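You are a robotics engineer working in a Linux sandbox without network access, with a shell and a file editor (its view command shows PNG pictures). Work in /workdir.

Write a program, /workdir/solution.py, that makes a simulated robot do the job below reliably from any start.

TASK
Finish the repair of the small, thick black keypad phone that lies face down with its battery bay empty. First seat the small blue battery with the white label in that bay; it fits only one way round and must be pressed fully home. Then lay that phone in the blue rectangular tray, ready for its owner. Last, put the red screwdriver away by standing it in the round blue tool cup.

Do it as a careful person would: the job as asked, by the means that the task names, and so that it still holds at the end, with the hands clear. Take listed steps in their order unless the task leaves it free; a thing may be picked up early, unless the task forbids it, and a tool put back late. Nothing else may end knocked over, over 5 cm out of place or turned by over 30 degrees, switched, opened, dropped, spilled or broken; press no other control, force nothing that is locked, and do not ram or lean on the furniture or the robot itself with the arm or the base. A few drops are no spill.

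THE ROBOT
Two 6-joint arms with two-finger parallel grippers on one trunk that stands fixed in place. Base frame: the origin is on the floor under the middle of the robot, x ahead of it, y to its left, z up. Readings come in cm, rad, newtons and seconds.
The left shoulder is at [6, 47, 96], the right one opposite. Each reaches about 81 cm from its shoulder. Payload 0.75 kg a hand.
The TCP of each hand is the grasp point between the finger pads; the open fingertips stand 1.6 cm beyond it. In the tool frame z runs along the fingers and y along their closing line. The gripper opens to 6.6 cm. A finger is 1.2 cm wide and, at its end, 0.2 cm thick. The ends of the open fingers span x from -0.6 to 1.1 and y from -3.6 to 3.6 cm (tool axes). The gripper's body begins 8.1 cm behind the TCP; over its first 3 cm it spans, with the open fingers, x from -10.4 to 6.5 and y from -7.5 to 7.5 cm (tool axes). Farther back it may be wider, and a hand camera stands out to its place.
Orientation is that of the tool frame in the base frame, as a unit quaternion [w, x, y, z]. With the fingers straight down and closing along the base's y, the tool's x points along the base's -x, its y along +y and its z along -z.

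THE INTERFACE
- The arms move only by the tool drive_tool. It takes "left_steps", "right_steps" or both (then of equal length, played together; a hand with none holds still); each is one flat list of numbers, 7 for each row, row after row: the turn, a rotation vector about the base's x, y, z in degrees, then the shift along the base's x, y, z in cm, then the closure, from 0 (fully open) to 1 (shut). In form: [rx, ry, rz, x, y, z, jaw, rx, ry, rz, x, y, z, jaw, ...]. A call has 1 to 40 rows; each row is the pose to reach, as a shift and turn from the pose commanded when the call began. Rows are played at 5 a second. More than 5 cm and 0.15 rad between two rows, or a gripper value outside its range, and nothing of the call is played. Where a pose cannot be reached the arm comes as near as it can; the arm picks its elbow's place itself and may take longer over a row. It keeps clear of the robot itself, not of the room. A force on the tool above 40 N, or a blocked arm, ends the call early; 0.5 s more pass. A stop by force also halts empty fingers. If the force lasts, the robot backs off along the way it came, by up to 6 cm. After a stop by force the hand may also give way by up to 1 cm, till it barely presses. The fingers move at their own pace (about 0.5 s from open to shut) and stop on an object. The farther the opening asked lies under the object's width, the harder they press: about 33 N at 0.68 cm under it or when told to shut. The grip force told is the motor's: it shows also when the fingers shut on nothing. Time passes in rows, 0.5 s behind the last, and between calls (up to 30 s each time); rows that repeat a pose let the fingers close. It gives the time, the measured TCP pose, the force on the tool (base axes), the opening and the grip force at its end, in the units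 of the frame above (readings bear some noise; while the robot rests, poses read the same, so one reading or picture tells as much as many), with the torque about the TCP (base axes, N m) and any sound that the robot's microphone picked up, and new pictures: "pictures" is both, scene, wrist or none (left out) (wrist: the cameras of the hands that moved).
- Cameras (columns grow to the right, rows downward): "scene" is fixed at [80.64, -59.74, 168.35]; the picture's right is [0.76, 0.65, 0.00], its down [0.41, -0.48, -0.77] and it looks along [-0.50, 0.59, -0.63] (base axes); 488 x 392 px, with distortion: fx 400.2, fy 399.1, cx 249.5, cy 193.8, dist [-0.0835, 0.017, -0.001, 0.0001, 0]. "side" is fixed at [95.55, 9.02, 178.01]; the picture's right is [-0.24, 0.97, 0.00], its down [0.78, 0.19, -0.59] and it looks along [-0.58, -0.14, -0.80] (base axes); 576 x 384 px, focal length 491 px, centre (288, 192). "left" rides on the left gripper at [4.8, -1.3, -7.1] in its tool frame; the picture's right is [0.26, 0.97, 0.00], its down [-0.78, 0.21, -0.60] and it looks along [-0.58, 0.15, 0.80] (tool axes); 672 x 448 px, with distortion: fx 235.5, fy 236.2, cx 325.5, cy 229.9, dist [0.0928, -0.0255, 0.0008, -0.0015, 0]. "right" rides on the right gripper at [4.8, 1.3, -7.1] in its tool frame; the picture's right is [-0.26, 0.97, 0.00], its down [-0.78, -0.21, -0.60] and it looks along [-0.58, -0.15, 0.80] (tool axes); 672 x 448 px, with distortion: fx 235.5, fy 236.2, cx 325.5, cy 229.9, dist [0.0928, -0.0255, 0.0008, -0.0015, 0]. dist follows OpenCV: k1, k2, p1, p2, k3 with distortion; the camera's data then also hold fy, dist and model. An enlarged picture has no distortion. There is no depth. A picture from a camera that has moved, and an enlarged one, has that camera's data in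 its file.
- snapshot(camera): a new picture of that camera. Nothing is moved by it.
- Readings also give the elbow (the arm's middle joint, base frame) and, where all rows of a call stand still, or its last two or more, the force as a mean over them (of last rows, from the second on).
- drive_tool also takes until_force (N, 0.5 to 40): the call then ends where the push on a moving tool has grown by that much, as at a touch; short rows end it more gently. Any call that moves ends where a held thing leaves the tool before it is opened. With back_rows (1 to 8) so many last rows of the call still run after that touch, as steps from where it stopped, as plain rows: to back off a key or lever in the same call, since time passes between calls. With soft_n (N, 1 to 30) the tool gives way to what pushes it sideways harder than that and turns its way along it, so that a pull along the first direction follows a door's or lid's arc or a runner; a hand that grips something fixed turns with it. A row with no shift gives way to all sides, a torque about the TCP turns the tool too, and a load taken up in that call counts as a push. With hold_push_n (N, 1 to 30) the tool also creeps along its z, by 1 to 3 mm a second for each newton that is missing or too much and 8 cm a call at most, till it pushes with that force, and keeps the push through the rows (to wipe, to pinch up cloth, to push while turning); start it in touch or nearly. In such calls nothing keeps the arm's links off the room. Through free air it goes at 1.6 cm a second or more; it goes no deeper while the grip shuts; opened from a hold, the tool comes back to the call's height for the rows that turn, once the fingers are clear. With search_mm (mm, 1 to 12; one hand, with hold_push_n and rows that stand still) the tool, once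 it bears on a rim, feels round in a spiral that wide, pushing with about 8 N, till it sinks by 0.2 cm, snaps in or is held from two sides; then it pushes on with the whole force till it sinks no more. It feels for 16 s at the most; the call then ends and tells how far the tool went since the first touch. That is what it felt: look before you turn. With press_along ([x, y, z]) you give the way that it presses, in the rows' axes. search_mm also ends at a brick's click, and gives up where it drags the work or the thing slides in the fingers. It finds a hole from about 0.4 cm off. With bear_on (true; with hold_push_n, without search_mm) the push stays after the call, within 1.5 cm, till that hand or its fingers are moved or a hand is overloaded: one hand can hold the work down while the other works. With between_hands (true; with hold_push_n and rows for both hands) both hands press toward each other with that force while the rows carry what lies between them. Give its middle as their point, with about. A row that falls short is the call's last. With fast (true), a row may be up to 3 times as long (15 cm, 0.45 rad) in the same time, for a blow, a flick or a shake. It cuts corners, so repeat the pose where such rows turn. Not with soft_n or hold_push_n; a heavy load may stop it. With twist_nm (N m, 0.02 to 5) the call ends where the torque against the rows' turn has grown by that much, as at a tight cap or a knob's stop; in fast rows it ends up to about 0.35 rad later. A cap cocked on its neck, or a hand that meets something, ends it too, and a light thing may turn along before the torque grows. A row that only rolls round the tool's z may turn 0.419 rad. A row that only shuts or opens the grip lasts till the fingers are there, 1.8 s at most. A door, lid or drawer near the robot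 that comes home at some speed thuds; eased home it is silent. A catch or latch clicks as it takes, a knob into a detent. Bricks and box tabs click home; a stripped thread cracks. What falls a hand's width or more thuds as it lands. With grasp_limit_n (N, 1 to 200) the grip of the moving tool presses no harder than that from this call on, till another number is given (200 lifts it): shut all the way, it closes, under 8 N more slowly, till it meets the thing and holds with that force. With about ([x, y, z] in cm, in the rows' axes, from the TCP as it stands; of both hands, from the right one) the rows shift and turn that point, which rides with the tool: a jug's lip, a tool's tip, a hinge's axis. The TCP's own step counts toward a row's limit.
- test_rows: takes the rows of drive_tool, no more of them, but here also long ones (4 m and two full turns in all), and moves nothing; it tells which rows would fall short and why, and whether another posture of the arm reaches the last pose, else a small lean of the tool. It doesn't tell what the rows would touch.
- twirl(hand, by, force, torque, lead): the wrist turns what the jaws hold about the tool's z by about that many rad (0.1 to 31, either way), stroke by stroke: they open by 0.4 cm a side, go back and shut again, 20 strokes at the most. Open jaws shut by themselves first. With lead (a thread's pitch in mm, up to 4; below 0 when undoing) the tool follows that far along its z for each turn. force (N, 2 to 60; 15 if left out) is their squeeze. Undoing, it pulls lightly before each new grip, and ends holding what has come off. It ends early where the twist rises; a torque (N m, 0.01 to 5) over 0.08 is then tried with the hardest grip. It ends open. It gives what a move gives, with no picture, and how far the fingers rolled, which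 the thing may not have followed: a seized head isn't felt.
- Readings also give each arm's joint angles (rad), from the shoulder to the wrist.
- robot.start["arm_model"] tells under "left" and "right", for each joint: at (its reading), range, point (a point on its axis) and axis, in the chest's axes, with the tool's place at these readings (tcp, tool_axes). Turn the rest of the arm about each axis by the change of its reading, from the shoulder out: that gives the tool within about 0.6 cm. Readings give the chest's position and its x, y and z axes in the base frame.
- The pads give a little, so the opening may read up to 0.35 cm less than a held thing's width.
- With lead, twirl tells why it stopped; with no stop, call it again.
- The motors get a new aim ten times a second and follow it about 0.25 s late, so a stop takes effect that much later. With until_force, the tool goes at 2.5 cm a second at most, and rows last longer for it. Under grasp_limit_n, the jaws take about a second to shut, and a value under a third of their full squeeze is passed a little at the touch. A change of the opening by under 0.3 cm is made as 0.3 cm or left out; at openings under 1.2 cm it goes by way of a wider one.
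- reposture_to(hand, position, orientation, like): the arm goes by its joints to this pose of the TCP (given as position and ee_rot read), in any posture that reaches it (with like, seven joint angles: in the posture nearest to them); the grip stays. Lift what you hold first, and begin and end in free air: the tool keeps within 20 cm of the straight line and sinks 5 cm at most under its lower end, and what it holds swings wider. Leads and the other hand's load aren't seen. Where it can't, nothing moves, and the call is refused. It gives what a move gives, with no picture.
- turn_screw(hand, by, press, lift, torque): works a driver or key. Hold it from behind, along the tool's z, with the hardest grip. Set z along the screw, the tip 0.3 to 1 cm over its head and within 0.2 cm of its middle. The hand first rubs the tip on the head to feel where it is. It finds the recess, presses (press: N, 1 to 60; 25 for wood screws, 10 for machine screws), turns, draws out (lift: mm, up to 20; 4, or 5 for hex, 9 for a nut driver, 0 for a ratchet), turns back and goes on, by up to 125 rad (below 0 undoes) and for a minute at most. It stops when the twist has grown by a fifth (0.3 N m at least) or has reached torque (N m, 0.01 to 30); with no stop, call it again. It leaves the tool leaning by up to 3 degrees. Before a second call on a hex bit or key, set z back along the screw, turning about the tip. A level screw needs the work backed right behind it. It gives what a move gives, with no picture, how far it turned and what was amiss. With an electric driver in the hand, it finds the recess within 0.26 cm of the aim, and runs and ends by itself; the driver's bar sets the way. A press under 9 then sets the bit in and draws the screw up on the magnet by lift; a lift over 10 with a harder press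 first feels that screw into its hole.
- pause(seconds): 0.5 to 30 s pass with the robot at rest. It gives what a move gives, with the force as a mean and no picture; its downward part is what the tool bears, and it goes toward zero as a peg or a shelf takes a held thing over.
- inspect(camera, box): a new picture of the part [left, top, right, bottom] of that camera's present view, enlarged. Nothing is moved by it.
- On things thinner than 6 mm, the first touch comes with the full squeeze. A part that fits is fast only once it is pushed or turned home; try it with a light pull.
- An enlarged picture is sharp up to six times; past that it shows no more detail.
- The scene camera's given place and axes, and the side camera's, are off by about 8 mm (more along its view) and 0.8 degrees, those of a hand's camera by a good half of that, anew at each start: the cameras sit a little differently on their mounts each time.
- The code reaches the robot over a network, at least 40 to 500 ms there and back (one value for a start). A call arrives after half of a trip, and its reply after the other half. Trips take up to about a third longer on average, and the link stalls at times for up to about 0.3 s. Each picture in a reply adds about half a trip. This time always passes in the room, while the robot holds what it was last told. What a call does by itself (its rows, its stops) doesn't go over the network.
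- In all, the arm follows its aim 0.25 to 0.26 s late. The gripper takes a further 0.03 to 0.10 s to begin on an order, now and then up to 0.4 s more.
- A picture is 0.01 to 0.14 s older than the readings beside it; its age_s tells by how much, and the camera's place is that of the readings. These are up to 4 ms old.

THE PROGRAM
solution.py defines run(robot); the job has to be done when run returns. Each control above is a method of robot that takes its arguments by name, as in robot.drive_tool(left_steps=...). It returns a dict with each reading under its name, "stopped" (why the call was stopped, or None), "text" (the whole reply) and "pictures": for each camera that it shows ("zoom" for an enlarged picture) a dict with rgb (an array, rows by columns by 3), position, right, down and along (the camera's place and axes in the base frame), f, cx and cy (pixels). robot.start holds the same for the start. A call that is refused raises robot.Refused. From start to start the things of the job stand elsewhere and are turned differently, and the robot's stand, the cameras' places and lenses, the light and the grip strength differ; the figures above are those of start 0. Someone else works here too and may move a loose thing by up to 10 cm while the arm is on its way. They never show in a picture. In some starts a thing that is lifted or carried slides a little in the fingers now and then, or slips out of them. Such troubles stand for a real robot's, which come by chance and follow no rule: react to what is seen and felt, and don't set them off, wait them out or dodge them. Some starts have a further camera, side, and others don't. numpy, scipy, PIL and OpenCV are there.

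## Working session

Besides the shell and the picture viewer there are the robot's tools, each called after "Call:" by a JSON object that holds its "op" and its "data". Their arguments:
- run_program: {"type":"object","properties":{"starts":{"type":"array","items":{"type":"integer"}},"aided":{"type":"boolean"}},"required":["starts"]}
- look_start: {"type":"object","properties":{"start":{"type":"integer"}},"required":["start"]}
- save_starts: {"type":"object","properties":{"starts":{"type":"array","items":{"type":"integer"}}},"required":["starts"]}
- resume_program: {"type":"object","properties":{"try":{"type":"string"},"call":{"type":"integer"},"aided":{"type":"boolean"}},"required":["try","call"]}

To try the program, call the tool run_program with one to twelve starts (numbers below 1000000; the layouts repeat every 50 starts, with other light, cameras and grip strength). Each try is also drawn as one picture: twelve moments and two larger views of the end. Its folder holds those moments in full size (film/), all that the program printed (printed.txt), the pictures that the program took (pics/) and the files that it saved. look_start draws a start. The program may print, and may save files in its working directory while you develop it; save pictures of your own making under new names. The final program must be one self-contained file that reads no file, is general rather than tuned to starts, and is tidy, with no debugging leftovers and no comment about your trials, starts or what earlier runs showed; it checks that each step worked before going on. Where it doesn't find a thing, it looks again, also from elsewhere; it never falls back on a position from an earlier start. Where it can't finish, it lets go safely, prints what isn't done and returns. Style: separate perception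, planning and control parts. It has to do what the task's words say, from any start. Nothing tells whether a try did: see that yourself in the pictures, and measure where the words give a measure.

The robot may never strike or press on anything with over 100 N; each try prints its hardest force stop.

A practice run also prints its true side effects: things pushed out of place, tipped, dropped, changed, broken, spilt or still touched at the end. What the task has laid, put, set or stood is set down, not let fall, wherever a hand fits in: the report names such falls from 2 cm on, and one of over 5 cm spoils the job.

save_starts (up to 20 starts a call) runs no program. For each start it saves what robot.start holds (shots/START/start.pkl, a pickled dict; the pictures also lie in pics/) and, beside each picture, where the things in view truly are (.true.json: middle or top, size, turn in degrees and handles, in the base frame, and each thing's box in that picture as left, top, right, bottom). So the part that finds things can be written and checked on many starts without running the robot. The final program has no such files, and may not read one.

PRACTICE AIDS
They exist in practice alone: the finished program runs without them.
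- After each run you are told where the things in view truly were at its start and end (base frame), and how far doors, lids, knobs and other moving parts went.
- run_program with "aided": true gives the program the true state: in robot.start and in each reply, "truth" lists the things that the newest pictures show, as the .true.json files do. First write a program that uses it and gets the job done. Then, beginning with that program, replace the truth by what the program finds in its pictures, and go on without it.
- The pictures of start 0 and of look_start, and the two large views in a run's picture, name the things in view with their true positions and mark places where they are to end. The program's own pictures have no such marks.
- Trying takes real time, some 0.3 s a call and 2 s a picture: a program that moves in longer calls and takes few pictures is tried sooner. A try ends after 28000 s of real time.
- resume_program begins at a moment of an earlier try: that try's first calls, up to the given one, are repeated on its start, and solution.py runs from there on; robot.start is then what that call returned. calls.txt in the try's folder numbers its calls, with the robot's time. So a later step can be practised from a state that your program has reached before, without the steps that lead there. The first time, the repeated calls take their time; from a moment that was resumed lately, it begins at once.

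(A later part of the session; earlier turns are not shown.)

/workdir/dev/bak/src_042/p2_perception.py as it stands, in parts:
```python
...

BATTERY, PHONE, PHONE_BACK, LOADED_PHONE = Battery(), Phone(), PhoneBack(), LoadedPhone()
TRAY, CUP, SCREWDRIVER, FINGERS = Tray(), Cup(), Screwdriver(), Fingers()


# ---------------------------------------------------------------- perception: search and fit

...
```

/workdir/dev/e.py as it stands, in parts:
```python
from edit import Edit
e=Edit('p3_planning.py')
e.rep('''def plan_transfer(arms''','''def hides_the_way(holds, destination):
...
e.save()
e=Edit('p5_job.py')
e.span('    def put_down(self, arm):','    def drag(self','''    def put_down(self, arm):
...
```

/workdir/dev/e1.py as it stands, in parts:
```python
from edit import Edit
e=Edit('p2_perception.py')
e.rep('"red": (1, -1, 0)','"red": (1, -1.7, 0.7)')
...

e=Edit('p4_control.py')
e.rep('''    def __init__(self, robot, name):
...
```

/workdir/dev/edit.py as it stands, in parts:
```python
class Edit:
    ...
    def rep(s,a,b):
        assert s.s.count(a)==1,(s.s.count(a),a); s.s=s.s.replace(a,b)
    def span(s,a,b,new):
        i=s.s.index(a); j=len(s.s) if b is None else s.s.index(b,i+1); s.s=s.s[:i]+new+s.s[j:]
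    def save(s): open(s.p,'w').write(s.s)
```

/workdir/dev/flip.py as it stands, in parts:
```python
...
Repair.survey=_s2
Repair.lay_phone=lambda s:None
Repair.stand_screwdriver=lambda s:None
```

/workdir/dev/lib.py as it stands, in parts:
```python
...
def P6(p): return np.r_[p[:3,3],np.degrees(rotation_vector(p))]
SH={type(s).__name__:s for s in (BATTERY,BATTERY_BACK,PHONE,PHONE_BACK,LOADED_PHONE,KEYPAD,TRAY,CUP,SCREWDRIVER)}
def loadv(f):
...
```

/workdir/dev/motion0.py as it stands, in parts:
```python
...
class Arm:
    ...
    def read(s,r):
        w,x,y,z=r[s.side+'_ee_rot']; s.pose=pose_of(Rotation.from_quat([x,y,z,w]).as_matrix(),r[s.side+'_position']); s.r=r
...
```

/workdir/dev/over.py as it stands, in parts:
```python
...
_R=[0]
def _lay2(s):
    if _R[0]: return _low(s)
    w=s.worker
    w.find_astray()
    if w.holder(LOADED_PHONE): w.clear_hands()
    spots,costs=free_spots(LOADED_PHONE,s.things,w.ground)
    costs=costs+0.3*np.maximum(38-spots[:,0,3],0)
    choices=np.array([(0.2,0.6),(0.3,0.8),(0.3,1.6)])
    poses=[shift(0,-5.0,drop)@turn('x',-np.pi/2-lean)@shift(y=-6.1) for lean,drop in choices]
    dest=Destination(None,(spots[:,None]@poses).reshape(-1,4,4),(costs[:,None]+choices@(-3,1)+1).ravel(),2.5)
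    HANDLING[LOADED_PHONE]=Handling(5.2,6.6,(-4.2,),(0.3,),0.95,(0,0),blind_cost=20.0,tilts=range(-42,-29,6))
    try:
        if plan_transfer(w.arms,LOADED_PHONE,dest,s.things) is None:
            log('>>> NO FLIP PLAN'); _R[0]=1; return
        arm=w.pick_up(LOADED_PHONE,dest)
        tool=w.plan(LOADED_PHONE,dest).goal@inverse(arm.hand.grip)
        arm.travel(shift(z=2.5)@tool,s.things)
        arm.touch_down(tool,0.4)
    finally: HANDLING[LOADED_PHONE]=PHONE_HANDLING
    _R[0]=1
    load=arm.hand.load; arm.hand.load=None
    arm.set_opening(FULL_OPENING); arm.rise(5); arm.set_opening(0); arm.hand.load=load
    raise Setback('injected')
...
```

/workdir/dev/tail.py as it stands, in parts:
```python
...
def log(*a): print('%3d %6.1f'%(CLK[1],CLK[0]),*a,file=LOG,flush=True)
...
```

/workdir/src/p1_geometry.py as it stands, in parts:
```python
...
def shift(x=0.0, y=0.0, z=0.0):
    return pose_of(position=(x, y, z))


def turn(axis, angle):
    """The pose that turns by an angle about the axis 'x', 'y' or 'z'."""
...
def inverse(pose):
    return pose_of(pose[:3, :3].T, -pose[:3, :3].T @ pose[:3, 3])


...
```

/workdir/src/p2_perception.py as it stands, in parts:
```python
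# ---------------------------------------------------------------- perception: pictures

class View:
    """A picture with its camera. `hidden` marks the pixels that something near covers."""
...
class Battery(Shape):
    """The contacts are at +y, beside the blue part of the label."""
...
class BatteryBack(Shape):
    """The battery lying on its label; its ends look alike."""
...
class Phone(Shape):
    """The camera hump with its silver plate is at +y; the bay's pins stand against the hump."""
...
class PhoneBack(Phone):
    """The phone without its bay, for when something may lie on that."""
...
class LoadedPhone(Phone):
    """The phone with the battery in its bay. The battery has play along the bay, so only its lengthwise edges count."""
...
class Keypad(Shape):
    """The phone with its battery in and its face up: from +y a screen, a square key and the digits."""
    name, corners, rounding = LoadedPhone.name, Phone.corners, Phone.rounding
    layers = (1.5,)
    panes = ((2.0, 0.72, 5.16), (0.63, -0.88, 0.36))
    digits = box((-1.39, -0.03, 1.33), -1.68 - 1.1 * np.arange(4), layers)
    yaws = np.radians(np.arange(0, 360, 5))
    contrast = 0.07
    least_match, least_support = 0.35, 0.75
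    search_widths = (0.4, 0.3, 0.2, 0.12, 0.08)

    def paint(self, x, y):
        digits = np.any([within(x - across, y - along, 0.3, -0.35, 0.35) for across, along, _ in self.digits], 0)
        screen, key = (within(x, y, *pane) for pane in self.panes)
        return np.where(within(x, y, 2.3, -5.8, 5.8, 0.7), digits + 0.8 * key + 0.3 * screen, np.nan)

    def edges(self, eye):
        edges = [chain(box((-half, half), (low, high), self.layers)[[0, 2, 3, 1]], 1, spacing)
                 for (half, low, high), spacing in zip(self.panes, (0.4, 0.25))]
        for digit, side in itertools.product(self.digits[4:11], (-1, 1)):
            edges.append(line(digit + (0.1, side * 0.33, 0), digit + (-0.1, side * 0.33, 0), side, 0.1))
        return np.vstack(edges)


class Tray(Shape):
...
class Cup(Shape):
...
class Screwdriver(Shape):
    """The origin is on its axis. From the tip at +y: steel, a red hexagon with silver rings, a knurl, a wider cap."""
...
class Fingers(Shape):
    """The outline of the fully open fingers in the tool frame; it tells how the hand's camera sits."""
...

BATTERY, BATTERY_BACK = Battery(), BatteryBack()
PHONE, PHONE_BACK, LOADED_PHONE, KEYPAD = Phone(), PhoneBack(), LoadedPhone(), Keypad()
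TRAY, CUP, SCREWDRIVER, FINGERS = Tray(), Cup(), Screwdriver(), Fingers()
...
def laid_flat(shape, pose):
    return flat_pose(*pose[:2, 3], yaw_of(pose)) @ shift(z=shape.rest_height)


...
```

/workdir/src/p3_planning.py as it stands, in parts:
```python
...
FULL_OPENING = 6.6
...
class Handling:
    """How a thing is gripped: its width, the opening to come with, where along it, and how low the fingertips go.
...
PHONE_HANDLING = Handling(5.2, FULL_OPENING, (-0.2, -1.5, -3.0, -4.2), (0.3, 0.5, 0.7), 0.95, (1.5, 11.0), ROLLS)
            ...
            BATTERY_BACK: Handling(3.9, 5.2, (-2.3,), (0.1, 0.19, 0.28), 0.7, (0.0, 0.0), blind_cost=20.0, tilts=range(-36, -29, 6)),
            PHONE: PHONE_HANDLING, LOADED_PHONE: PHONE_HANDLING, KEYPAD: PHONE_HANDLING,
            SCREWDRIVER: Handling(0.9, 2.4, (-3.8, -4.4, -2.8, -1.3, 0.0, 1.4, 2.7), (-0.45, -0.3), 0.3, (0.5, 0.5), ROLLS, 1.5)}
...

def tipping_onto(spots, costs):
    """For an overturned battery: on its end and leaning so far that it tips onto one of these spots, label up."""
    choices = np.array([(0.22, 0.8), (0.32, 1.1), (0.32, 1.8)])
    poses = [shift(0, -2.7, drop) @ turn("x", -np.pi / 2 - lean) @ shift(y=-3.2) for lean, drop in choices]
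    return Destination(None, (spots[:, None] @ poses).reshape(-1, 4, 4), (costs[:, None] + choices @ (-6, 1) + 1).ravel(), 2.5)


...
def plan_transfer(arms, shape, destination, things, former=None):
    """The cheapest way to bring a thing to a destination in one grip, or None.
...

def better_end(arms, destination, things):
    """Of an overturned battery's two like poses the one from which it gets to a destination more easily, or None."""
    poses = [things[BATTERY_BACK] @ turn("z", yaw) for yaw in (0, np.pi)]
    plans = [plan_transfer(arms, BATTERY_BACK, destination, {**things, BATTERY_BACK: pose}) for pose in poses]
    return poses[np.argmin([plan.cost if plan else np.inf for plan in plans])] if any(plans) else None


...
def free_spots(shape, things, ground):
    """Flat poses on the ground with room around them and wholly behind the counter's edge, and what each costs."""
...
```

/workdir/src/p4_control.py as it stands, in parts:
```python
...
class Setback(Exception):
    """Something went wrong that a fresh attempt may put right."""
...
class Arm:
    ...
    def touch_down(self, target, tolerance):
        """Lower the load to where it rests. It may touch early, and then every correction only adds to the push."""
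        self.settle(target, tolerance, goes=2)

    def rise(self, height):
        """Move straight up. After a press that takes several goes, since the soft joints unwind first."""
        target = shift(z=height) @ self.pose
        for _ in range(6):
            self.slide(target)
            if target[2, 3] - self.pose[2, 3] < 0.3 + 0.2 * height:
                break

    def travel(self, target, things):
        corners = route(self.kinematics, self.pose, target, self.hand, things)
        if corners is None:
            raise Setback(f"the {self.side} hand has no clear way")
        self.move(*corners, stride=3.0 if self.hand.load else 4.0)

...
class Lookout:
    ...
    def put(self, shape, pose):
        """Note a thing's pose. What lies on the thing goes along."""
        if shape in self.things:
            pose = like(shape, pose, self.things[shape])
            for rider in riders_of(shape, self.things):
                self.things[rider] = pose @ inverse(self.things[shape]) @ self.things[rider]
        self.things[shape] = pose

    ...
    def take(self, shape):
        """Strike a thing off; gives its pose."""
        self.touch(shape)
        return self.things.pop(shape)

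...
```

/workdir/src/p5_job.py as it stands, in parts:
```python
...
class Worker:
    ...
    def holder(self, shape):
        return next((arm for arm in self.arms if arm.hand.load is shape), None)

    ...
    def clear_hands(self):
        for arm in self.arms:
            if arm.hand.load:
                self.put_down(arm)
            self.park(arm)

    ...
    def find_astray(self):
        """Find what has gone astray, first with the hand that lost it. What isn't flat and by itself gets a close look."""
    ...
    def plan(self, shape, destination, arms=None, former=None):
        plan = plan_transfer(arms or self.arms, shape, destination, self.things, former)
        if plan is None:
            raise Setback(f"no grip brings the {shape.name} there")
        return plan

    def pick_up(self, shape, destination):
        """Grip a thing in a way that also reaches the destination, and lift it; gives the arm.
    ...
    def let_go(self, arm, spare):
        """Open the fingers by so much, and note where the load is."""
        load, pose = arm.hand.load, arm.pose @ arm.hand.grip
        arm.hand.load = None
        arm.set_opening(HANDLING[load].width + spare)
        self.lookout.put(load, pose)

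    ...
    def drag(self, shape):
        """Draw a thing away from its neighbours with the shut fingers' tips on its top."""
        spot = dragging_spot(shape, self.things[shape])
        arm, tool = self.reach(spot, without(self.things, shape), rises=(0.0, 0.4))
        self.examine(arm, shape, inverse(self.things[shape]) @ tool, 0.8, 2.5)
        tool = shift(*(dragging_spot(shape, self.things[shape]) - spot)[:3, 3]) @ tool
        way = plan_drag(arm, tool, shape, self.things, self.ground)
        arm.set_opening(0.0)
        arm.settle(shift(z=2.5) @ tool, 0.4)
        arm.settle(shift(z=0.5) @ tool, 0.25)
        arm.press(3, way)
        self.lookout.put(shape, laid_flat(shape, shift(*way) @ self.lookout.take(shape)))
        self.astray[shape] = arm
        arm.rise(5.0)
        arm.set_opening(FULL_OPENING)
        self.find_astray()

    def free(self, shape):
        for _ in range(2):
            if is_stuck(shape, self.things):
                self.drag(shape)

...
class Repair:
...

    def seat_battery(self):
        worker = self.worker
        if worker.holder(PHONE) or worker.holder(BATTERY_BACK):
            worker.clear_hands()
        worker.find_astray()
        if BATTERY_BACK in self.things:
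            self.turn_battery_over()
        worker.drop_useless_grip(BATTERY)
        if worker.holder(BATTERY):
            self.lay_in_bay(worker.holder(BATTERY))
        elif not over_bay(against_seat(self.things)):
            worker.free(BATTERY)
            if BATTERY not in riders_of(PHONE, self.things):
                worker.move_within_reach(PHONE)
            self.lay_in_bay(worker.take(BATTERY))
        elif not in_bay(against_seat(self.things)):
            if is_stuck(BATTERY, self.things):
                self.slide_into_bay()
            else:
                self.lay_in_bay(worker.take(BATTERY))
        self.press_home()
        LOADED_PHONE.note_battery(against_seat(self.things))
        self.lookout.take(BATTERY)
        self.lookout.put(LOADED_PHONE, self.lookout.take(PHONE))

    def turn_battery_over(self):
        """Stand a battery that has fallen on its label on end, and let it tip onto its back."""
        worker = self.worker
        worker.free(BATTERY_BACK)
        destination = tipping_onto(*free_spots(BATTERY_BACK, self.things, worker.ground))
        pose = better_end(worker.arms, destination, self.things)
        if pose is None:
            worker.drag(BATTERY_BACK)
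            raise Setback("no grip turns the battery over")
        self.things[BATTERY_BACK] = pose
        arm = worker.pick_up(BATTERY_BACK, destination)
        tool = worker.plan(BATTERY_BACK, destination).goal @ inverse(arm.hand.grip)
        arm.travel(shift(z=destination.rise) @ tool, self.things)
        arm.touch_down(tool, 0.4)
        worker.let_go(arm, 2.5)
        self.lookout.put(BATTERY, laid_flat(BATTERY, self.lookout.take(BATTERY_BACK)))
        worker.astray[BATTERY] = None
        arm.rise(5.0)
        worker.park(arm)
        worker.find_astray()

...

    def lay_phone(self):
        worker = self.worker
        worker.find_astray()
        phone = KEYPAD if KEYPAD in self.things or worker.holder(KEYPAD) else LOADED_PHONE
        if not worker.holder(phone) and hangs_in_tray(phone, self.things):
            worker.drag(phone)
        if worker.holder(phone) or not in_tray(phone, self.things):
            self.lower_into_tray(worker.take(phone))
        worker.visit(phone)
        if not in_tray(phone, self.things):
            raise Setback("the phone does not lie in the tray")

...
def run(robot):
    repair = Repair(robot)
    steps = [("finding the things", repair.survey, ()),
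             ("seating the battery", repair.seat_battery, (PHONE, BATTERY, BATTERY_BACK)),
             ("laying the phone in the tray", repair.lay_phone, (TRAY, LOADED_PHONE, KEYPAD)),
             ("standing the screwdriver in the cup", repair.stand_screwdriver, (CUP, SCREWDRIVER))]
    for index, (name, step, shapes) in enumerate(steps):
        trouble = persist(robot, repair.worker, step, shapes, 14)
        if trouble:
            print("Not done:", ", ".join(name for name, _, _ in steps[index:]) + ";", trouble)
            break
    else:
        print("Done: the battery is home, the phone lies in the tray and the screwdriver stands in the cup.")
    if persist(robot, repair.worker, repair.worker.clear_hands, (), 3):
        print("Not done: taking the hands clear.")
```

```bash
cd /workdir/dev; python - <<'E'
from edit import Edit
import re
for f in ('p2_perception.py','p3_planning.py','p4_control.py','p5_job.py'):
    e=Edit(f); e.s=re.sub(r'\bKEYPAD\b','LOADED_KEYPAD',e.s); e.save()
e=Edit('p2_perception.py')
e.rep('''    """The phone with its battery in and its face up: from +y a screen, a square key and the digits."""
    name, corners, rounding = LoadedPhone.name, Phone.corners, Phone.rounding
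''','''    """The phone lying face up: from +y a screen, a square key and the digits."""
    name, corners, rounding = Phone.name, Phone.corners, Phone.rounding
''')
e.span('BATTERY, BATTERY_BACK = Battery()','\n\n# ------','''BATTERY, PHONE, PHONE_BACK, LOADED_PHONE = Battery(), Phone(), PhoneBack(), LoadedPhone()
TRAY, CUP, SCREWDRIVER, FINGERS = Tray(), Cup(), Screwdriver(), Fingers()
OVERTURNED = BATTERY_BACK, KEYPAD, LOADED_KEYPAD = BatteryBack(), Keypad(), Keypad()
OTHER_SIDE = dict(zip((BATTERY, PHONE, LOADED_PHONE, *OVERTURNED), (*OVERTURNED, BATTERY, PHONE, LOADED_PHONE)))
''')
e.save()
e=Edit('p3_planning.py')
e.rep('''            PHONE: PHONE_HANDLING, LOADED_PHONE''','''            KEYPAD: Handling(5.2, FULL_OPENING, (-4.2,), (0.3, 0.5, 0.7), 0.95, (0.0, 0.0), blind_cost=20.0, tilts=range(-42, -29, 6)),
            PHONE: PHONE_HANDLING, LOADED_PHONE''')
e.rep('''def tipping_onto(spots, costs):
    """For an overturned battery: on its end and leaning so far that it tips onto one of these spots, label up."""
    choices = np.array([(0.22, 0.8), (0.32, 1.1), (0.32, 1.8)])
    poses = [shift(0, -2.7, drop) @ turn("x", -np.pi / 2 - lean) @ shift(y=-3.2) for lean, drop in choices]
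''','''def tipping_onto(shape, spots, costs):
    """For an overturned thing: on its end and leaning so far that it tips onto one of these spots, the right side up."""
    choices, end = np.array([(0.22, 0.8), (0.32, 1.1), (0.32, 1.8)]), shape.corners[:, 1].max()
    poses = [shift(0, -0.85 * end, drop) @ turn("x", -np.pi / 2 - lean) @ shift(y=-end) for lean, drop in choices]
''')
e.span('def better_end(','    return poses[np.argmin([plan.cost','''def better_end(arms, shape, destination, things):
    """Of the poses in which an overturned thing looks the same, the one that gets it to a destination most easily, or None."""
    poses = [things[shape] @ turn("z", yaw) for yaw in ((0, np.pi) if shape is BATTERY_BACK else (0,))]
    plans = [plan_transfer(arms, shape, destination, {**things, shape: pose}) for pose in poses]
''')
e.save()
e=Edit('p4_control.py')
e.rep("if shape in (BATTERY_BACK, LOADED_KEYPAD):","if shape in OVERTURNED:")
e.save()
e=Edit('p5_job.py')
e.rep('''        if worker.holder(PHONE) or worker.holder(BATTERY_BACK):
            worker.clear_hands()
        worker.find_astray()
        if BATTERY_BACK in self.things:
            self.turn_battery_over()
''','''        if any(worker.holder(shape) for shape in (PHONE, *OVERTURNED)):
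            worker.clear_hands()
        worker.find_astray()
        for shape in OVERTURNED:
            if shape in self.things:
                self.turn_over(shape)
''')
e.span('    def turn_battery_over(self):','        arm.rise(5.0)\n        worker.park','''    def turn_over(self, shape):
        """Stand a thing that has fallen the wrong side up on its end, and let it tip over."""
        worker = self.worker
        worker.free(shape)
        destination = tipping_onto(shape, *free_spots(shape, self.things, worker.ground))
        pose = better_end(worker.arms, shape, destination, self.things)
        if pose is None:
            worker.drag(shape)
            raise Setback(f"no grip turns the {shape.name} over")
        self.things[shape] = pose
        arm = worker.pick_up(shape, destination)
        tool = worker.plan(shape, destination).goal @ inverse(arm.hand.grip)
        arm.travel(shift(z=destination.rise) @ tool, self.things)
        arm.touch_down(tool, 0.4)
        worker.let_go(arm, 2.5)
        self.lookout.put(OTHER_SIDE[shape], laid_flat(shape, self.lookout.take(shape)))
        worker.astray[OTHER_SIDE[shape]] = None
''')
e.rep("(PHONE, BATTERY, BATTERY_BACK)),","(PHONE, KEYPAD, BATTERY, BATTERY_BACK)),")
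e.save()
E
grep -n "KEYPAD\|OVERTURNED" ../src/*.py | cut -c1-210
sed -i 's/LOADED_PHONE,KEYPAD,TRAY/LOADED_PHONE,LOADED_KEYPAD,TRAY/' lib.py
python - <<'E'
s=open('over.py').read()
s=s.replace('lay_phone','seat_battery').replace('LOADED_PHONE','PHONE').replace("log('>>> NO FLIP PLAN'); _R[0]=1; return","log('>>> NO FLIP PLAN'); _R[0]=1; return")
s+="Repair.lay_phone=lambda s:None\n"
open('over2.py','w').write(s)
E
cd ..; dev/build.sh dev/tail.py dev/over2.py
```

```text
../src/p2_perception.py:398:OVERTURNED = BATTERY_BACK, KEYPAD, LOADED_KEYPAD = BatteryBack(), Keypad(), Keypad()
../src/p2_perception.py:399:OTHER_SIDE = dict(zip((BATTERY, PHONE, LOADED_PHONE, *OVERTURNED), (*OVERTURNED, BATTERY, PHONE, LOADED_PHONE)))
../src/p3_planning.py:240:            KEYPAD: Handling(5.2, FULL_OPENING, (-4.2,), (0.3, 0.5, 0.7), 0.95, (0.0, 0.0), blind_cost=20.0, tilts=range(-42, -29, 6)),
../src/p3_planning.py:241:            PHONE: PHONE_HANDLING, LOADED_PHONE: PHONE_HANDLING, LOADED_KEYPAD: PHONE_HANDLING,
../src/p3_planning.py:302:DESTINATIONS = {BATTERY: IN_BAY, PHONE: IN_TRAY, LOADED_PHONE: IN_TRAY, LOADED_KEYPAD: IN_TRAY, SCREWDRIVER: IN_CUP}
../src/p3_planning.py:515:    if inside and shape in (LOADED_PHONE, LOADED_KEYPAD):
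../src/p4_control.py:277:        if shape in OVERTURNED:
../src/p5_job.py:297:        if any(worker.holder(shape) for shape in (PHONE, *OVERTURNED)):
../src/p5_job.py:300:        for shape in OVERTURNED:
../src/p5_job.py:417:        phone = LOADED_KEYPAD if LOADED_KEYPAD in self.things or worker.holder(LOADED_KEYPAD) else LOADED_PHONE
../src/p5_job.py:515:             ("seating the battery", repair.seat_battery, (PHONE, KEYPAD, BATTERY, BATTERY_BACK)),
../src/p5_job.py:516:             ("laying the phone in the tray", repair.lay_phone, (TRAY, LOADED_PHONE, LOADED_KEYPAD)),
```

Call:
{"op": "run_program", "data": {"starts": [690,691,692,693,694,695,696,697], "aided": true}}

```text
start 690: the program ran to its end; ended at 18 s after 10 calls; force stops 0; side effects: none; picture: runs/063_start690/film.png
truly, at the start (base frame, cm): keypad phone middle [47.9, 0.8, 90.7], turned 61.0 degrees; blue parts tray middle [40.4, 22.4, 91.7], turned -38.0 degrees; red screwdriver middle [54.3, 16.3, 90.5], turned -18.0 degrees; blue tool cup middle [67.4, 7.9, 94.3], turned 5.0 degrees; swivel cap middle [52.5, 10.8, 90.6], turned to -0.0 degrees (shut 0.0, open 360.0); blue battery middle [49.0, -18.0, 90.3], turned -90.0 degrees
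truly, at the end (base frame, cm): keypad phone middle [47.9, 0.8, 90.7], turned 61.0 degrees; blue parts tray middle [40.4, 22.4, 91.7], turned -38.0 degrees; red screwdriver middle [54.3, 16.3, 90.5], turned -18.0 degrees; blue tool cup middle [67.4, 7.9, 94.3], turned 5.0 degrees; blue battery middle [49.0, -18.0, 90.3], turned -90.0 degrees; silver middle frame middle [59.6, 31.2, 90.3], turned -2.0 degrees
truly, parts that move: swivel cap turns from 0 (shut) to 360 (open) degrees: -0 at the start, -0 to -0 on the way, -0 at the end
Done: the battery is home, the phone lies in the tray and the screwdriver stands in the cup.

start 691: the program ran to its end; ended at 853 s after 384 calls; force stops 0; side effects: none; picture: runs/063_start691/film.png
truly, at the start (base frame, cm): keypad phone middle [30.7, -11.8, 90.7], turned -143.0 degrees; blue parts tray middle [38.4, 28.2, 91.7], turned 124.0 degrees; red screwdriver middle [35.5, 6.2, 90.5], turned 17.0 degrees; blue tool cup middle [63.3, 8.2, 94.3], turned -83.0 degrees; swivel cap middle [37.2, 0.7, 90.6], turned to -0.0 degrees (shut 0.0, open 360.0); blue battery middle [44.0, -18.0, 90.3], turned -90.0 degrees; phone battery middle [59.2, -7.1, 90.7], turned -36.0 degrees; opened phone middle [59.9, -6.1, 90.8], turned -36.0 degrees; red work mat top [61.3, -17.3, 90.3], turned -90.0 degrees; silver middle frame middle [54.6, 31.2, 90.3], turned -2.0 degrees
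truly, at the end (base frame, cm): keypad phone middle [43.3, 13.5, 90.7], turned 1.0 degrees; blue parts tray middle [38.4, 28.2, 91.7], turned 124.0 degrees; red screwdriver middle [35.5, 6.2, 90.5], turned 17.0 degrees; blue tool cup middle [63.3, 8.2, 94.3], turned -83.0 degrees; blue battery middle [44.0, -18.0, 90.3], turned -90.0 degrees; silver middle frame middle [54.6, 31.2, 90.3], turned -2.0 degrees; old screen middle [61.1, -36.5, 90.1], turned -91.0 degrees; power button middle [45.9, 10.5, 90.7], slid to -0.0 (shut 0.0, open 0.1); white glue tube middle [62.0, -36.2, 91.4], turned -78.0 degrees; plum 6.5 inch screen guard middle [60.0, -26.4, 90.0], turned -77.0 degrees
truly, parts that move: swivel cap turns from 0 (shut) to 360 (open) degrees: -0 at the start, -0 to -0 on the way, -0 at the end; power button slides from 0 (shut) to 1 (open) mm: -0 at the start, -0 to -0 on the way, -0 at the end; left board screw turns from 0 (shut) to 1080 (open) degrees: 0 at the start, 0 to 0 on the way, 0 at the end; right board screw turns from 0 (shut) to 1080 (open) degrees: 0 at the start, 0 to 0 on the way, 0 at the end; swivel cap turns from 0 (shut) to 360 (open) degrees: -0 at the start, -0 to -0 on the way, -0 at the end; swivel cap turns from 0 (shut) to 360 (open) degrees: 0 at the start, 0 to 0 on the way, 0 at the end; tweezers leg turns from 0 (shut) to 3 (open) degrees: 3 at the start, 3 to 3 on the way, 3 at the end; SIM tray slides from 0 (shut) to 22 (open) mm: 0 at the start, 0 to 0 on the way, 0 at the end
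Not done: seating the battery, laying the phone in the tray, standing the screwdriver in the cup; no grip turns the phone over

start 692: the program ran to its end; ended at 598 s after 318 calls; force stops 0; side effects: none; picture: runs/063_start692/film.png
truly, at the start (base frame, cm): keypad phone middle [36.5, -10.2, 90.7], turned -74.0 degrees; blue parts tray middle [31.1, 8.2, 91.7], turned 95.0 degrees; red screwdriver middle [45.2, 2.3, 90.5], turned 32.0 degrees; blue tool cup middle [54.9, -0.6, 94.3], turned -179.0 degrees; blue battery middle [44.0, -28.0, 90.3], turned -90.0 degrees; swivel cap middle [48.2, -2.5, 90.6], turned to -0.0 degrees (shut 0.0, open 360.0); phone battery middle [59.2, -17.1, 90.7], turned -36.0 degrees; opened phone middle [59.9, -16.1, 90.8], turned -36.0 degrees; red work mat top [61.3, -27.3, 90.3], turned -90.0 degrees; plum 6.5 inch screen guard middle [60.0, -36.4, 90.0], turned -77.0 degrees; silver middle frame middle [54.6, 21.2, 90.3], turned -2.0 degrees
truly, at the end (base frame, cm): keypad phone middle [35.4, -6.0, 90.7], turned -180.0 degrees; blue parts tray middle [31.1, 8.2, 91.7], turned 95.0 degrees; red screwdriver middle [45.2, 2.3, 90.5], turned 32.0 degrees; blue tool cup middle [54.9, -0.6, 94.3], turned -179.0 degrees; plum 6.5 inch screen guard middle [60.0, -36.4, 90.0], turned -77.0 degrees; silver middle frame middle [54.6, 21.2, 90.3], turned -2.0 degrees; old screen middle [61.0, -46.5, 90.1], turned -91.0 degrees; white glue tube middle [62.0, -46.2, 91.4], turned -78.0 degrees; blue battery middle [35.4, -4.5, 91.1], turned -180.0 degrees
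truly, parts that move: swivel cap turns from 0 (shut) to 360 (open) degrees: -0 at the start, -0 to -0 on the way, -0 at the end; swivel cap turns from 0 (shut) to 360 (open) degrees: -0 at the start, -0 to -0 on the way, -0 at the end; swivel cap turns from 0 (shut) to 360 (open) degrees: 0 at the start, 0 to 0 on the way, 0 at the end; tweezers leg turns from 0 (shut) to 3 (open) degrees: 3 at the start, 3 to 3 on the way, 3 at the end; power button slides from 0 (shut) to 1 (open) mm: -0 at the start, -0 to -0 on the way, -0 at the end; left board screw turns from 0 (shut) to 1080 (open) degrees: 0 at the start, 0 to 0 on the way, 0 at the end; right board screw turns from 0 (shut) to 1080 (open) degrees: 0 at the start, 0 to 0 on the way, 0 at the end; remover switch slides from 0 (shut) to 6 (open) mm: -0 at the start, -0 to -0 on the way, -0 at the end
Done: the battery is home, the phone lies in the tray and the screwdriver stands in the cup.

start 693: the program ran to its end; ended at 730 s after 322 calls; force stops 0; side effects: none; picture: runs/063_start693/film.png
truly, at the start (base frame, cm): keypad phone middle [38.3, -7.5, 90.7], turned 47.0 degrees; blue parts tray middle [44.3, 29.5, 91.7], turned 71.0 degrees; red screwdriver middle [40.2, 6.0, 90.5], turned 165.0 degrees; blue tool cup middle [66.1, 7.5, 94.3], turned -90.0 degrees; swivel cap middle [41.7, 11.6, 90.6], turned to -0.0 degrees (shut 0.0, open 360.0); blue battery middle [49.0, -18.0, 90.3], turned -90.0 degrees
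truly, at the end (base frame, cm): keypad phone middle [44.7, 6.2, 90.7], turned 172.0 degrees; blue parts tray middle [44.3, 29.5, 91.7], turned 71.0 degrees; red screwdriver middle [40.1, 6.1, 90.5], turned 171.0 degrees; blue tool cup middle [66.1, 7.5, 94.3], turned -90.0 degrees; swivel cap middle [41.0, 11.8, 90.6], turned to 0.0 degrees (shut 0.0, open 360.0); silver middle frame middle [59.6, 31.2, 90.3], turned -2.0 degrees; blue battery middle [45.0, 7.8, 91.1], turned 173.0 degrees
truly, parts that move: swivel cap turns from 0 (shut) to 360 (open) degrees: -0 at the start, -0 to -0 on the way, 0 at the end; swivel cap turns from 0 (shut) to 360 (open) degrees: -0 at the start, -0 to -0 on the way, -0 at the end; swivel cap turns from 0 (shut) to 360 (open) degrees: 0 at the start, 0 to 0 on the way, 0 at the end; power button slides from 0 (shut) to 1 (open) mm: -0 at the start, -0 to -0 on the way, -0 at the end; tweezers leg turns from 0 (shut) to 3 (open) degrees: 3 at the start, 3 to 3 on the way, 3 at the end; left board screw turns from 0 (shut) to 1080 (open) degrees: 0 at the start, 0 to 0 on the way, 0 at the end; remover switch slides from 0 (shut) to 6 (open) mm: -0 at the start, -0 to -0 on the way, -0 at the end; torch box lid turns from 0 (shut) to 105 (open) degrees: -0 at the start, -0 to -0 on the way, -0 at the end
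Done: the battery is home, the phone lies in the tray and the screwdriver stands in the cup.

start 694: the program ran to its end; ended at 17 s after 12 calls; force stops 0; side effects: none; picture: runs/063_start694/film.png
truly, at the start (base frame, cm): keypad phone middle [38.3, -0.1, 90.7], turned 79.0 degrees; blue parts tray middle [39.1, 27.0, 91.7], turned -150.0 degrees; red screwdriver middle [40.2, 13.7, 90.5], turned 98.0 degrees; blue tool cup middle [54.9, 9.5, 94.3], turned 15.0 degrees; swivel cap middle [46.0, 14.5, 90.6], turned to -0.0 degrees (shut 0.0, open 360.0); silver middle frame middle [54.6, 31.2, 90.3], turned -2.0 degrees; blue battery middle [44.0, -18.0, 90.3], turned -90.0 degrees; old screen middle [61.1, -36.5, 90.1], turned -91.0 degrees; white glue tube middle [62.0, -36.1, 91.4], turned -78.0 degrees; torch box lid middle [67.6, -46.6, 95.3], turned to -0.0 degrees (shut 0.0, open 105.0); head torch middle [67.5, -46.8, 92.3], turned -84.0 degrees; plum 6.5 inch screen guard middle [60.0, -26.4, 90.0], turned -77.0 degrees; clear torch box middle [67.6, -46.7, 92.3], turned -84.0 degrees
truly, at the end (base frame, cm): keypad phone middle [38.3, -0.1, 90.7], turned 79.0 degrees; blue parts tray middle [39.1, 27.0, 91.7], turned -150.0 degrees; red screwdriver middle [40.2, 13.7, 90.5], turned 98.0 degrees; blue tool cup middle [54.9, 9.5, 94.3], turned 15.0 degrees; blue battery middle [44.0, -18.0, 90.3], turned -90.0 degrees; silver middle frame middle [54.6, 31.2, 90.3], turned -2.0 degrees; swivel cap middle [46.0, 14.5, 90.6], turned to -0.0 degrees (shut 0.0, open 360.0); old screen middle [61.1, -36.5, 90.1], turned -91.0 degrees; white glue tube middle [62.0, -36.1, 91.4], turned -78.0 degrees; plum 6.5 inch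 screen guard middle [60.0, -26.4, 90.0], turned -77.0 degrees
truly, parts that move: swivel cap turns from 0 (shut) to 360 (open) degrees: -0 at the start, -0 to -0 on the way, -0 at the end; torch box lid turns from 0 (shut) to 105 (open) degrees: -0 at the start, -0 to -0 on the way, -0 at the end
Done: the battery is home, the phone lies in the tray and the screwdriver stands in the cup.

start 695: the program ran to its end; ended at 600 s after 308 calls; force stops 0; side effects: none; picture: runs/063_start695/film.png
truly, at the start (base frame, cm): keypad phone middle [29.6, -9.5, 90.7], turned -106.0 degrees; blue parts tray middle [28.4, 14.7, 91.7], turned 175.0 degrees; red screwdriver middle [45.8, 6.0, 90.5], turned 2.0 degrees; blue tool cup middle [53.3, 8.5, 94.3], turned -160.0 degrees; swivel cap middle [46.0, 0.3, 90.6], turned to -0.0 degrees (shut 0.0, open 360.0); blue battery middle [44.0, -23.0, 90.3], turned -90.0 degrees; phone battery middle [59.2, -12.1, 90.7], turned -36.0 degrees; silver middle frame middle [54.6, 26.2, 90.3], turned -2.0 degrees; opened phone middle [59.9, -11.1, 90.8], turned -36.0 degrees; red work mat top [61.3, -22.3, 90.3], turned -90.0 degrees
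truly, at the end (base frame, cm): keypad phone middle [36.1, -3.0, 90.7], turned -112.0 degrees; blue parts tray middle [28.4, 14.7, 91.7], turned 175.0 degrees; red screwdriver middle [45.8, 6.0, 90.5], turned 2.0 degrees; blue tool cup middle [53.3, 8.5, 94.3], turned -160.0 degrees; silver middle frame middle [54.6, 26.2, 90.3], turned -2.0 degrees; old screen middle [61.0, -41.5, 90.1], turned -91.0 degrees; plum 6.5 inch screen guard middle [60.0, -31.4, 90.0], turned -77.0 degrees; white glue tube middle [62.0, -41.2, 91.4], turned -78.0 degrees; power button middle [37.8, -6.6, 90.7], slid to -0.0 (shut 0.0, open 0.1)
truly, parts that move: swivel cap turns from 0 (shut) to 360 (open) degrees: -0 at the start, -0 to -0 on the way, -0 at the end; power button slides from 0 (shut) to 1 (open) mm: -0 at the start, -0 to -0 on the way, -0 at the end; swivel cap turns from 0 (shut) to 360 (open) degrees: -0 at the start, -0 to -0 on the way, -0 at the end; swivel cap turns from 0 (shut) to 360 (open) degrees: 0 at the start, 0 to 0 on the way, 0 at the end; left board screw turns from 0 (shut) to 1080 (open) degrees: 0 at the start, 0 to 0 on the way, 0 at the end; tweezers leg turns from 0 (shut) to 3 (open) degrees: 3 at the start, 3 to 3 on the way, 3 at the end; right board screw turns from 0 (shut) to 1080 (open) degrees: 0 at the start, 0 to 0 on the way, 0 at the end; SIM tray slides from 0 (shut) to 22 (open) mm: 0 at the start, 0 to 0 on the way, 0 at the end
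Done: the battery is home, the phone lies in the tray and the screwdriver stands in the cup.

start 696: the program ran to its end; ended at 679 s after 368 calls; force stops 0; side effects: none; picture: runs/063_start696/film.png
truly, at the start (base frame, cm): keypad phone middle [31.7, 2.4, 90.7], turned -128.0 degrees; blue parts tray middle [35.3, 32.1, 91.7], turned 76.0 degrees; red screwdriver middle [33.3, 12.4, 90.5], turned -112.0 degrees; blue tool cup middle [61.1, 12.5, 94.3], turned -90.0 degrees; swivel cap middle [27.9, 14.5, 90.6], turned to -0.0 degrees (shut 0.0, open 360.0); silver middle frame middle [54.6, 36.2, 90.3], turned -2.0 degrees; torch box lid middle [67.6, -41.6, 95.3], turned to -0.0 degrees (shut 0.0, open 105.0); old screen middle [61.1, -31.5, 90.1], turned -91.0 degrees; white glue tube middle [62.0, -31.1, 91.4], turned -78.0 degrees; blue battery middle [44.0, -13.0, 90.3], turned -90.0 degrees; phone battery middle [59.2, -2.1, 90.7], turned -36.0 degrees; opened phone middle [59.9, -1.1, 90.8], turned -36.0 degrees; head torch middle [67.5, -41.8, 92.3], turned -84.0 degrees; tweezers leg middle [66.7, 19.1, 90.4], turned to 3.0 degrees (shut 0.0, open 3.0)
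truly, at the end (base frame, cm): keypad phone middle [34.5, -0.8, 90.7], turned 180.0 degrees; blue parts tray middle [35.3, 32.1, 91.7], turned 76.0 degrees; red screwdriver middle [33.3, 12.4, 90.5], turned -112.0 degrees; blue tool cup middle [61.1, 12.5, 94.3], turned -90.0 degrees; swivel cap middle [27.9, 14.5, 90.6], turned to -0.0 degrees (shut 0.0, open 360.0); silver middle frame middle [54.6, 36.2, 90.3], turned -2.0 degrees; old screen middle [61.1, -31.5, 90.1], turned -91.0 degrees; white glue tube middle [62.0, -31.1, 91.4], turned -78.0 degrees
truly, parts that move: swivel cap turns from 0 (shut) to 360 (open) degrees: -0 at the start, -0 to -0 on the way, -0 at the end; torch box lid turns from 0 (shut) to 105 (open) degrees: -0 at the start, -0 to -0 on the way, -0 at the end; tweezers leg turns from 0 (shut) to 3 (open) degrees: 3 at the start, 3 to 3 on the way, 3 at the end; swivel cap turns from 0 (shut) to 360 (open) degrees: -0 at the start, -0 to -0 on the way, -0 at the end; swivel cap turns from 0 (shut) to 360 (open) degrees: 0 at the start, 0 to 0 on the way, 0 at the end; power button slides from 0 (shut) to 1 (open) mm: -0 at the start, -0 to -0 on the way, -0 at the end; right board screw turns from 0 (shut) to 1080 (open) degrees: 0 at the start, 0 to 0 on the way, 0 at the end; left board screw turns from 0 (shut) to 1080 (open) degrees: 0 at the start, 0 to 0 on the way, 0 at the end
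Done: the battery is home, the phone lies in the tray and the screwdriver stands in the cup.

start 697: the program ran to its end; ended at 24 s after 12 calls; force stops 0; side effects: none; picture: runs/063_start697/film.png
truly, at the start (base frame, cm): keypad phone middle [46.9, 4.4, 90.7], turned 140.0 degrees; blue parts tray middle [38.9, 23.3, 91.7], turned -88.0 degrees; red screwdriver middle [36.4, 11.4, 90.5], turned 152.0 degrees; blue tool cup middle [59.0, 19.2, 94.3], turned 162.0 degrees; swivel cap middle [39.1, 16.5, 90.6], turned to -0.0 degrees (shut 0.0, open 360.0); silver middle frame middle [59.6, 36.2, 90.3], turned -2.0 degrees
truly, at the end (base frame, cm): keypad phone middle [46.9, 4.4, 90.7], turned 140.0 degrees; blue parts tray middle [38.9, 23.3, 91.7], turned -88.0 degrees; red screwdriver middle [36.4, 11.4, 90.5], turned 152.0 degrees; blue tool cup middle [59.0, 19.2, 94.3], turned 162.0 degrees; swivel cap middle [39.1, 16.5, 90.6], turned to -0.0 degrees (shut 0.0, open 360.0); silver middle frame middle [59.6, 36.2, 90.3], turned -2.0 degrees; blue battery middle [49.0, -13.0, 90.3], turned -90.0 degrees
truly, parts that move: swivel cap turns from 0 (shut) to 360 (open) degrees: -0 at the start, -0 to -0 on the way, -0 at the end
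Done: the battery is home, the phone lies in the tray and the screwdriver stands in the cup.
```

```bash
cd /workdir; for d in runs/063*; do echo == $d; grep -E '>>>|DRAG|STOPPED|HEARD|FAIL|Error' $d/log.txt | cut -c1-170 | head -24; done
```

```text
== runs/063_start690
 10   11.5 >>> NO FLIP PLAN
 10   11.5 >>> Done: the battery is home, the phone lies in the tray and the screwdriver stands in the cup.
== runs/063_start691
 31   64.4 STOPPED stopped in row 22 (right hand): the held thing left the tool; the commanded pose is now the measured one
 31   64.4 >>> setback: the phone slipped out of the fingers
 64  137.2 >>> setback: injected
 67  138.7 v020_Phone_FAIL doubt 2.0
 68  138.7 v021_Phone_FAIL doubt 2.0
 70  138.7 v022_Phone_FAIL doubt 2.0
 72  138.7 v023_Phone_FAIL doubt 2.0
 74  138.7 v024_Phone_FAIL doubt 2.0
 75  138.7 v025_Phone_FAIL doubt 2.0
 76  138.7 v026_Phone_FAIL doubt 2.0
 77  138.7 v027_Phone_FAIL doubt 2.0
 78  138.7 v028_Phone_FAIL doubt 2.0
 79  138.7 v029_Phone_FAIL doubt 2.0
 81  138.7 v030_Phone_FAIL doubt 2.0
 82  138.7 v031_Phone_FAIL doubt 2.0
 83  138.7 v032_Phone_FAIL doubt 2.0
 84  138.7 v033_Phone_FAIL doubt 2.0
 85  138.7 v034_Phone_FAIL doubt 2.0
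 86  138.7 v035_Phone_FAIL doubt 2.0
 88  138.7 v036_Phone_FAIL doubt 2.0
 89  138.7 v037_Phone_FAIL doubt 2.0
 90  138.7 v038_Phone_FAIL doubt 2.0
 91  138.7 v039_Phone_FAIL doubt 2.0
 93  138.7 v040_Phone_FAIL doubt 2.0
== runs/063_start692
 37   69.0 >>> setback: injected
 40   70.5 v012_Phone_FAIL doubt 2.0
 41   70.5 v013_Phone_FAIL doubt 2.0
 42   70.5 v014_Phone_FAIL doubt 2.0
 45   70.5 v015_Phone_FAIL doubt 2.0
 46   70.5 v016_Phone_FAIL doubt 2.0
 48   70.5 v017_Phone_FAIL doubt 2.0
 49   70.5 v018_Phone_FAIL doubt 2.0
 50   70.5 v019_Phone_FAIL doubt 2.0
 51   70.5 v020_Phone_FAIL doubt 2.0
 52   70.5 v021_Phone_FAIL doubt 2.0
 53   70.5 v022_Phone_FAIL doubt 2.0
 55   70.5 v023_Phone_FAIL doubt 2.0
 56   70.5 v024_Phone_FAIL doubt 2.0
 57   70.5 v025_Phone_FAIL doubt 2.0
 59   70.5 v026_Phone_FAIL doubt 2.0
 60   70.5 v027_Phone_FAIL doubt 2.0
 61   70.5 v028_Phone_FAIL doubt 2.0
 62   70.5 v029_Phone_FAIL doubt 2.0
 63   70.5 v030_Phone_FAIL doubt 2.0
 66   70.5 v031_Phone_FAIL doubt 2.0
 67   70.5 v032_Phone_FAIL doubt 2.0
 68   70.5 v033_Phone_FAIL doubt 2.0
 69   70.5 v034_Phone_FAIL doubt 2.0
== runs/063_start693
  8   17.9 v003_Phone_FAIL doubt 2.0
 14   39.6 v007_Phone_FAIL doubt 2.113844260991313
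 16   39.6 >>> setback: the phone has moved
 44   95.2 >>> setback: injected
 47   96.8 v017_Phone_FAIL doubt 2.0
 48   96.8 v018_Phone_FAIL doubt 2.0
 50   96.8 v019_Phone_FAIL doubt 2.0
 52   96.8 v020_Phone_FAIL doubt 2.0
 53   96.8 v021_Phone_FAIL doubt 2.0
 54   96.8 v022_Phone_FAIL doubt 2.0
 55   96.8 v023_Phone_FAIL doubt 2.0
 57   96.8 v024_Phone_FAIL doubt 2.0
 58   96.8 v025_Phone_FAIL doubt 2.0
 59   96.8 v026_Phone_FAIL doubt 2.0
 60   96.8 v027_Phone_FAIL doubt 2.0
 61   96.8 v028_Phone_FAIL doubt 2.0
 63   96.8 v029_Phone_FAIL doubt 2.0
 64   96.8 v030_Phone_FAIL doubt 2.0
 65   96.8 v031_Phone_FAIL doubt 2.0
 66   96.8 v032_Phone_FAIL doubt 2.0
 67   96.8 v033_Phone_FAIL doubt 2.0
 68   96.8 v034_Phone_FAIL doubt 2.0
 70   96.8 v035_Phone_FAIL doubt 2.0
 71   96.8 v036_Phone_FAIL doubt 2.0
== runs/063_start694
 12    9.8 >>> NO FLIP PLAN
 12    9.8 >>> Done: the battery is home, the phone lies in the tray and the screwdriver stands in the cup.
== runs/063_start695
  8   19.7 v002_Phone_FAIL doubt 2.0
  9   19.7 v003_Phone_FAIL doubt 2.0
 11   19.7 v005_Screwd_FAIL doubt 2.0
 12   19.7 v006_Screwd_FAIL doubt 2.0
 19   41.9 v010_Phone_FAIL doubt 2.476273268555497
 21   41.9 >>> setback: the phone has moved
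 25   49.1 v013_Batter_FAIL doubt 3.3089463542520487
 33   55.9 v017_Batter_FAIL doubt 1.234666033322029
 44   74.0 STOPPED stopped in row 6 (right hand): the held thing left the tool; the commanded pose is now the measured one
 44   74.0 >>> setback: the phone slipped out of the fingers
 51   81.9 v022_Batter_FAIL doubt 2.1901930707246873
 55   88.0 v024_Batter_FAIL doubt 3.314895598734183
 63   94.9 v028_Batter_FAIL doubt 1.2992477976310886
 81  134.6 >>> setback: injected
 85  136.0 v031_Phone_FAIL doubt 2.0
 86  136.0 v032_Phone_FAIL doubt 2.0
 87  136.0 v033_Phone_FAIL doubt 2.0
 88  136.0 v034_Phone_FAIL doubt 2.0
 89  136.0 v035_Phone_FAIL doubt 2.0
 92  136.0 v036_Phone_FAIL doubt 2.0
 93  136.0 v037_Phone_FAIL doubt 2.0
 94  136.0 v038_Phone_FAIL doubt 2.0
 95  136.0 v039_Phone_FAIL doubt 2.0
 96  136.0 v040_Phone_FAIL doubt 2.0
== runs/063_start696
 37   67.2 >>> setback: injected
 40   68.5 v014_Phone_FAIL doubt 2.0
 41   68.5 v015_Phone_FAIL doubt 2.0
 42   68.5 v016_Phone_FAIL doubt 2.0
 44   68.5 v017_Phone_FAIL doubt 2.0
 46   68.5 v018_Phone_FAIL doubt 2.0
 47   68.5 v019_Phone_FAIL doubt 2.0
 48   68.5 v020_Phone_FAIL doubt 2.0
 49   68.5 v021_Phone_FAIL doubt 2.0
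 50   68.5 v022_Phone_FAIL doubt 2.0
 52   68.5 v023_Phone_FAIL doubt 2.0
 53   68.5 v024_Phone_FAIL doubt 2.0
 54   68.5 v025_Phone_FAIL doubt 2.0
 55   68.5 v026_Phone_FAIL doubt 2.0
 56   68.5 v027_Phone_FAIL doubt 2.0
 57   68.5 v028_Phone_FAIL doubt 2.0
 59   68.5 v029_Phone_FAIL doubt 2.0
 60   68.5 v030_Phone_FAIL doubt 2.0
 61   68.5 v031_Phone_FAIL doubt 2.0
 62   68.5 v032_Phone_FAIL doubt 2.0
 63   68.5 v033_Phone_FAIL doubt 2.0
 64   68.5 v034_Phone_FAIL doubt 2.0
 66   68.5 v035_Phone_FAIL doubt 2.0
 67   68.5 v036_Phone_FAIL doubt 2.0
== runs/063_start697
  7   11.3 v002_Phone_FAIL doubt 2.0
 12   11.3 >>> NO FLIP PLAN
 12   11.3 >>> Done: the battery is home, the phone lies in the tray and the screwdriver stands in the cup.
```

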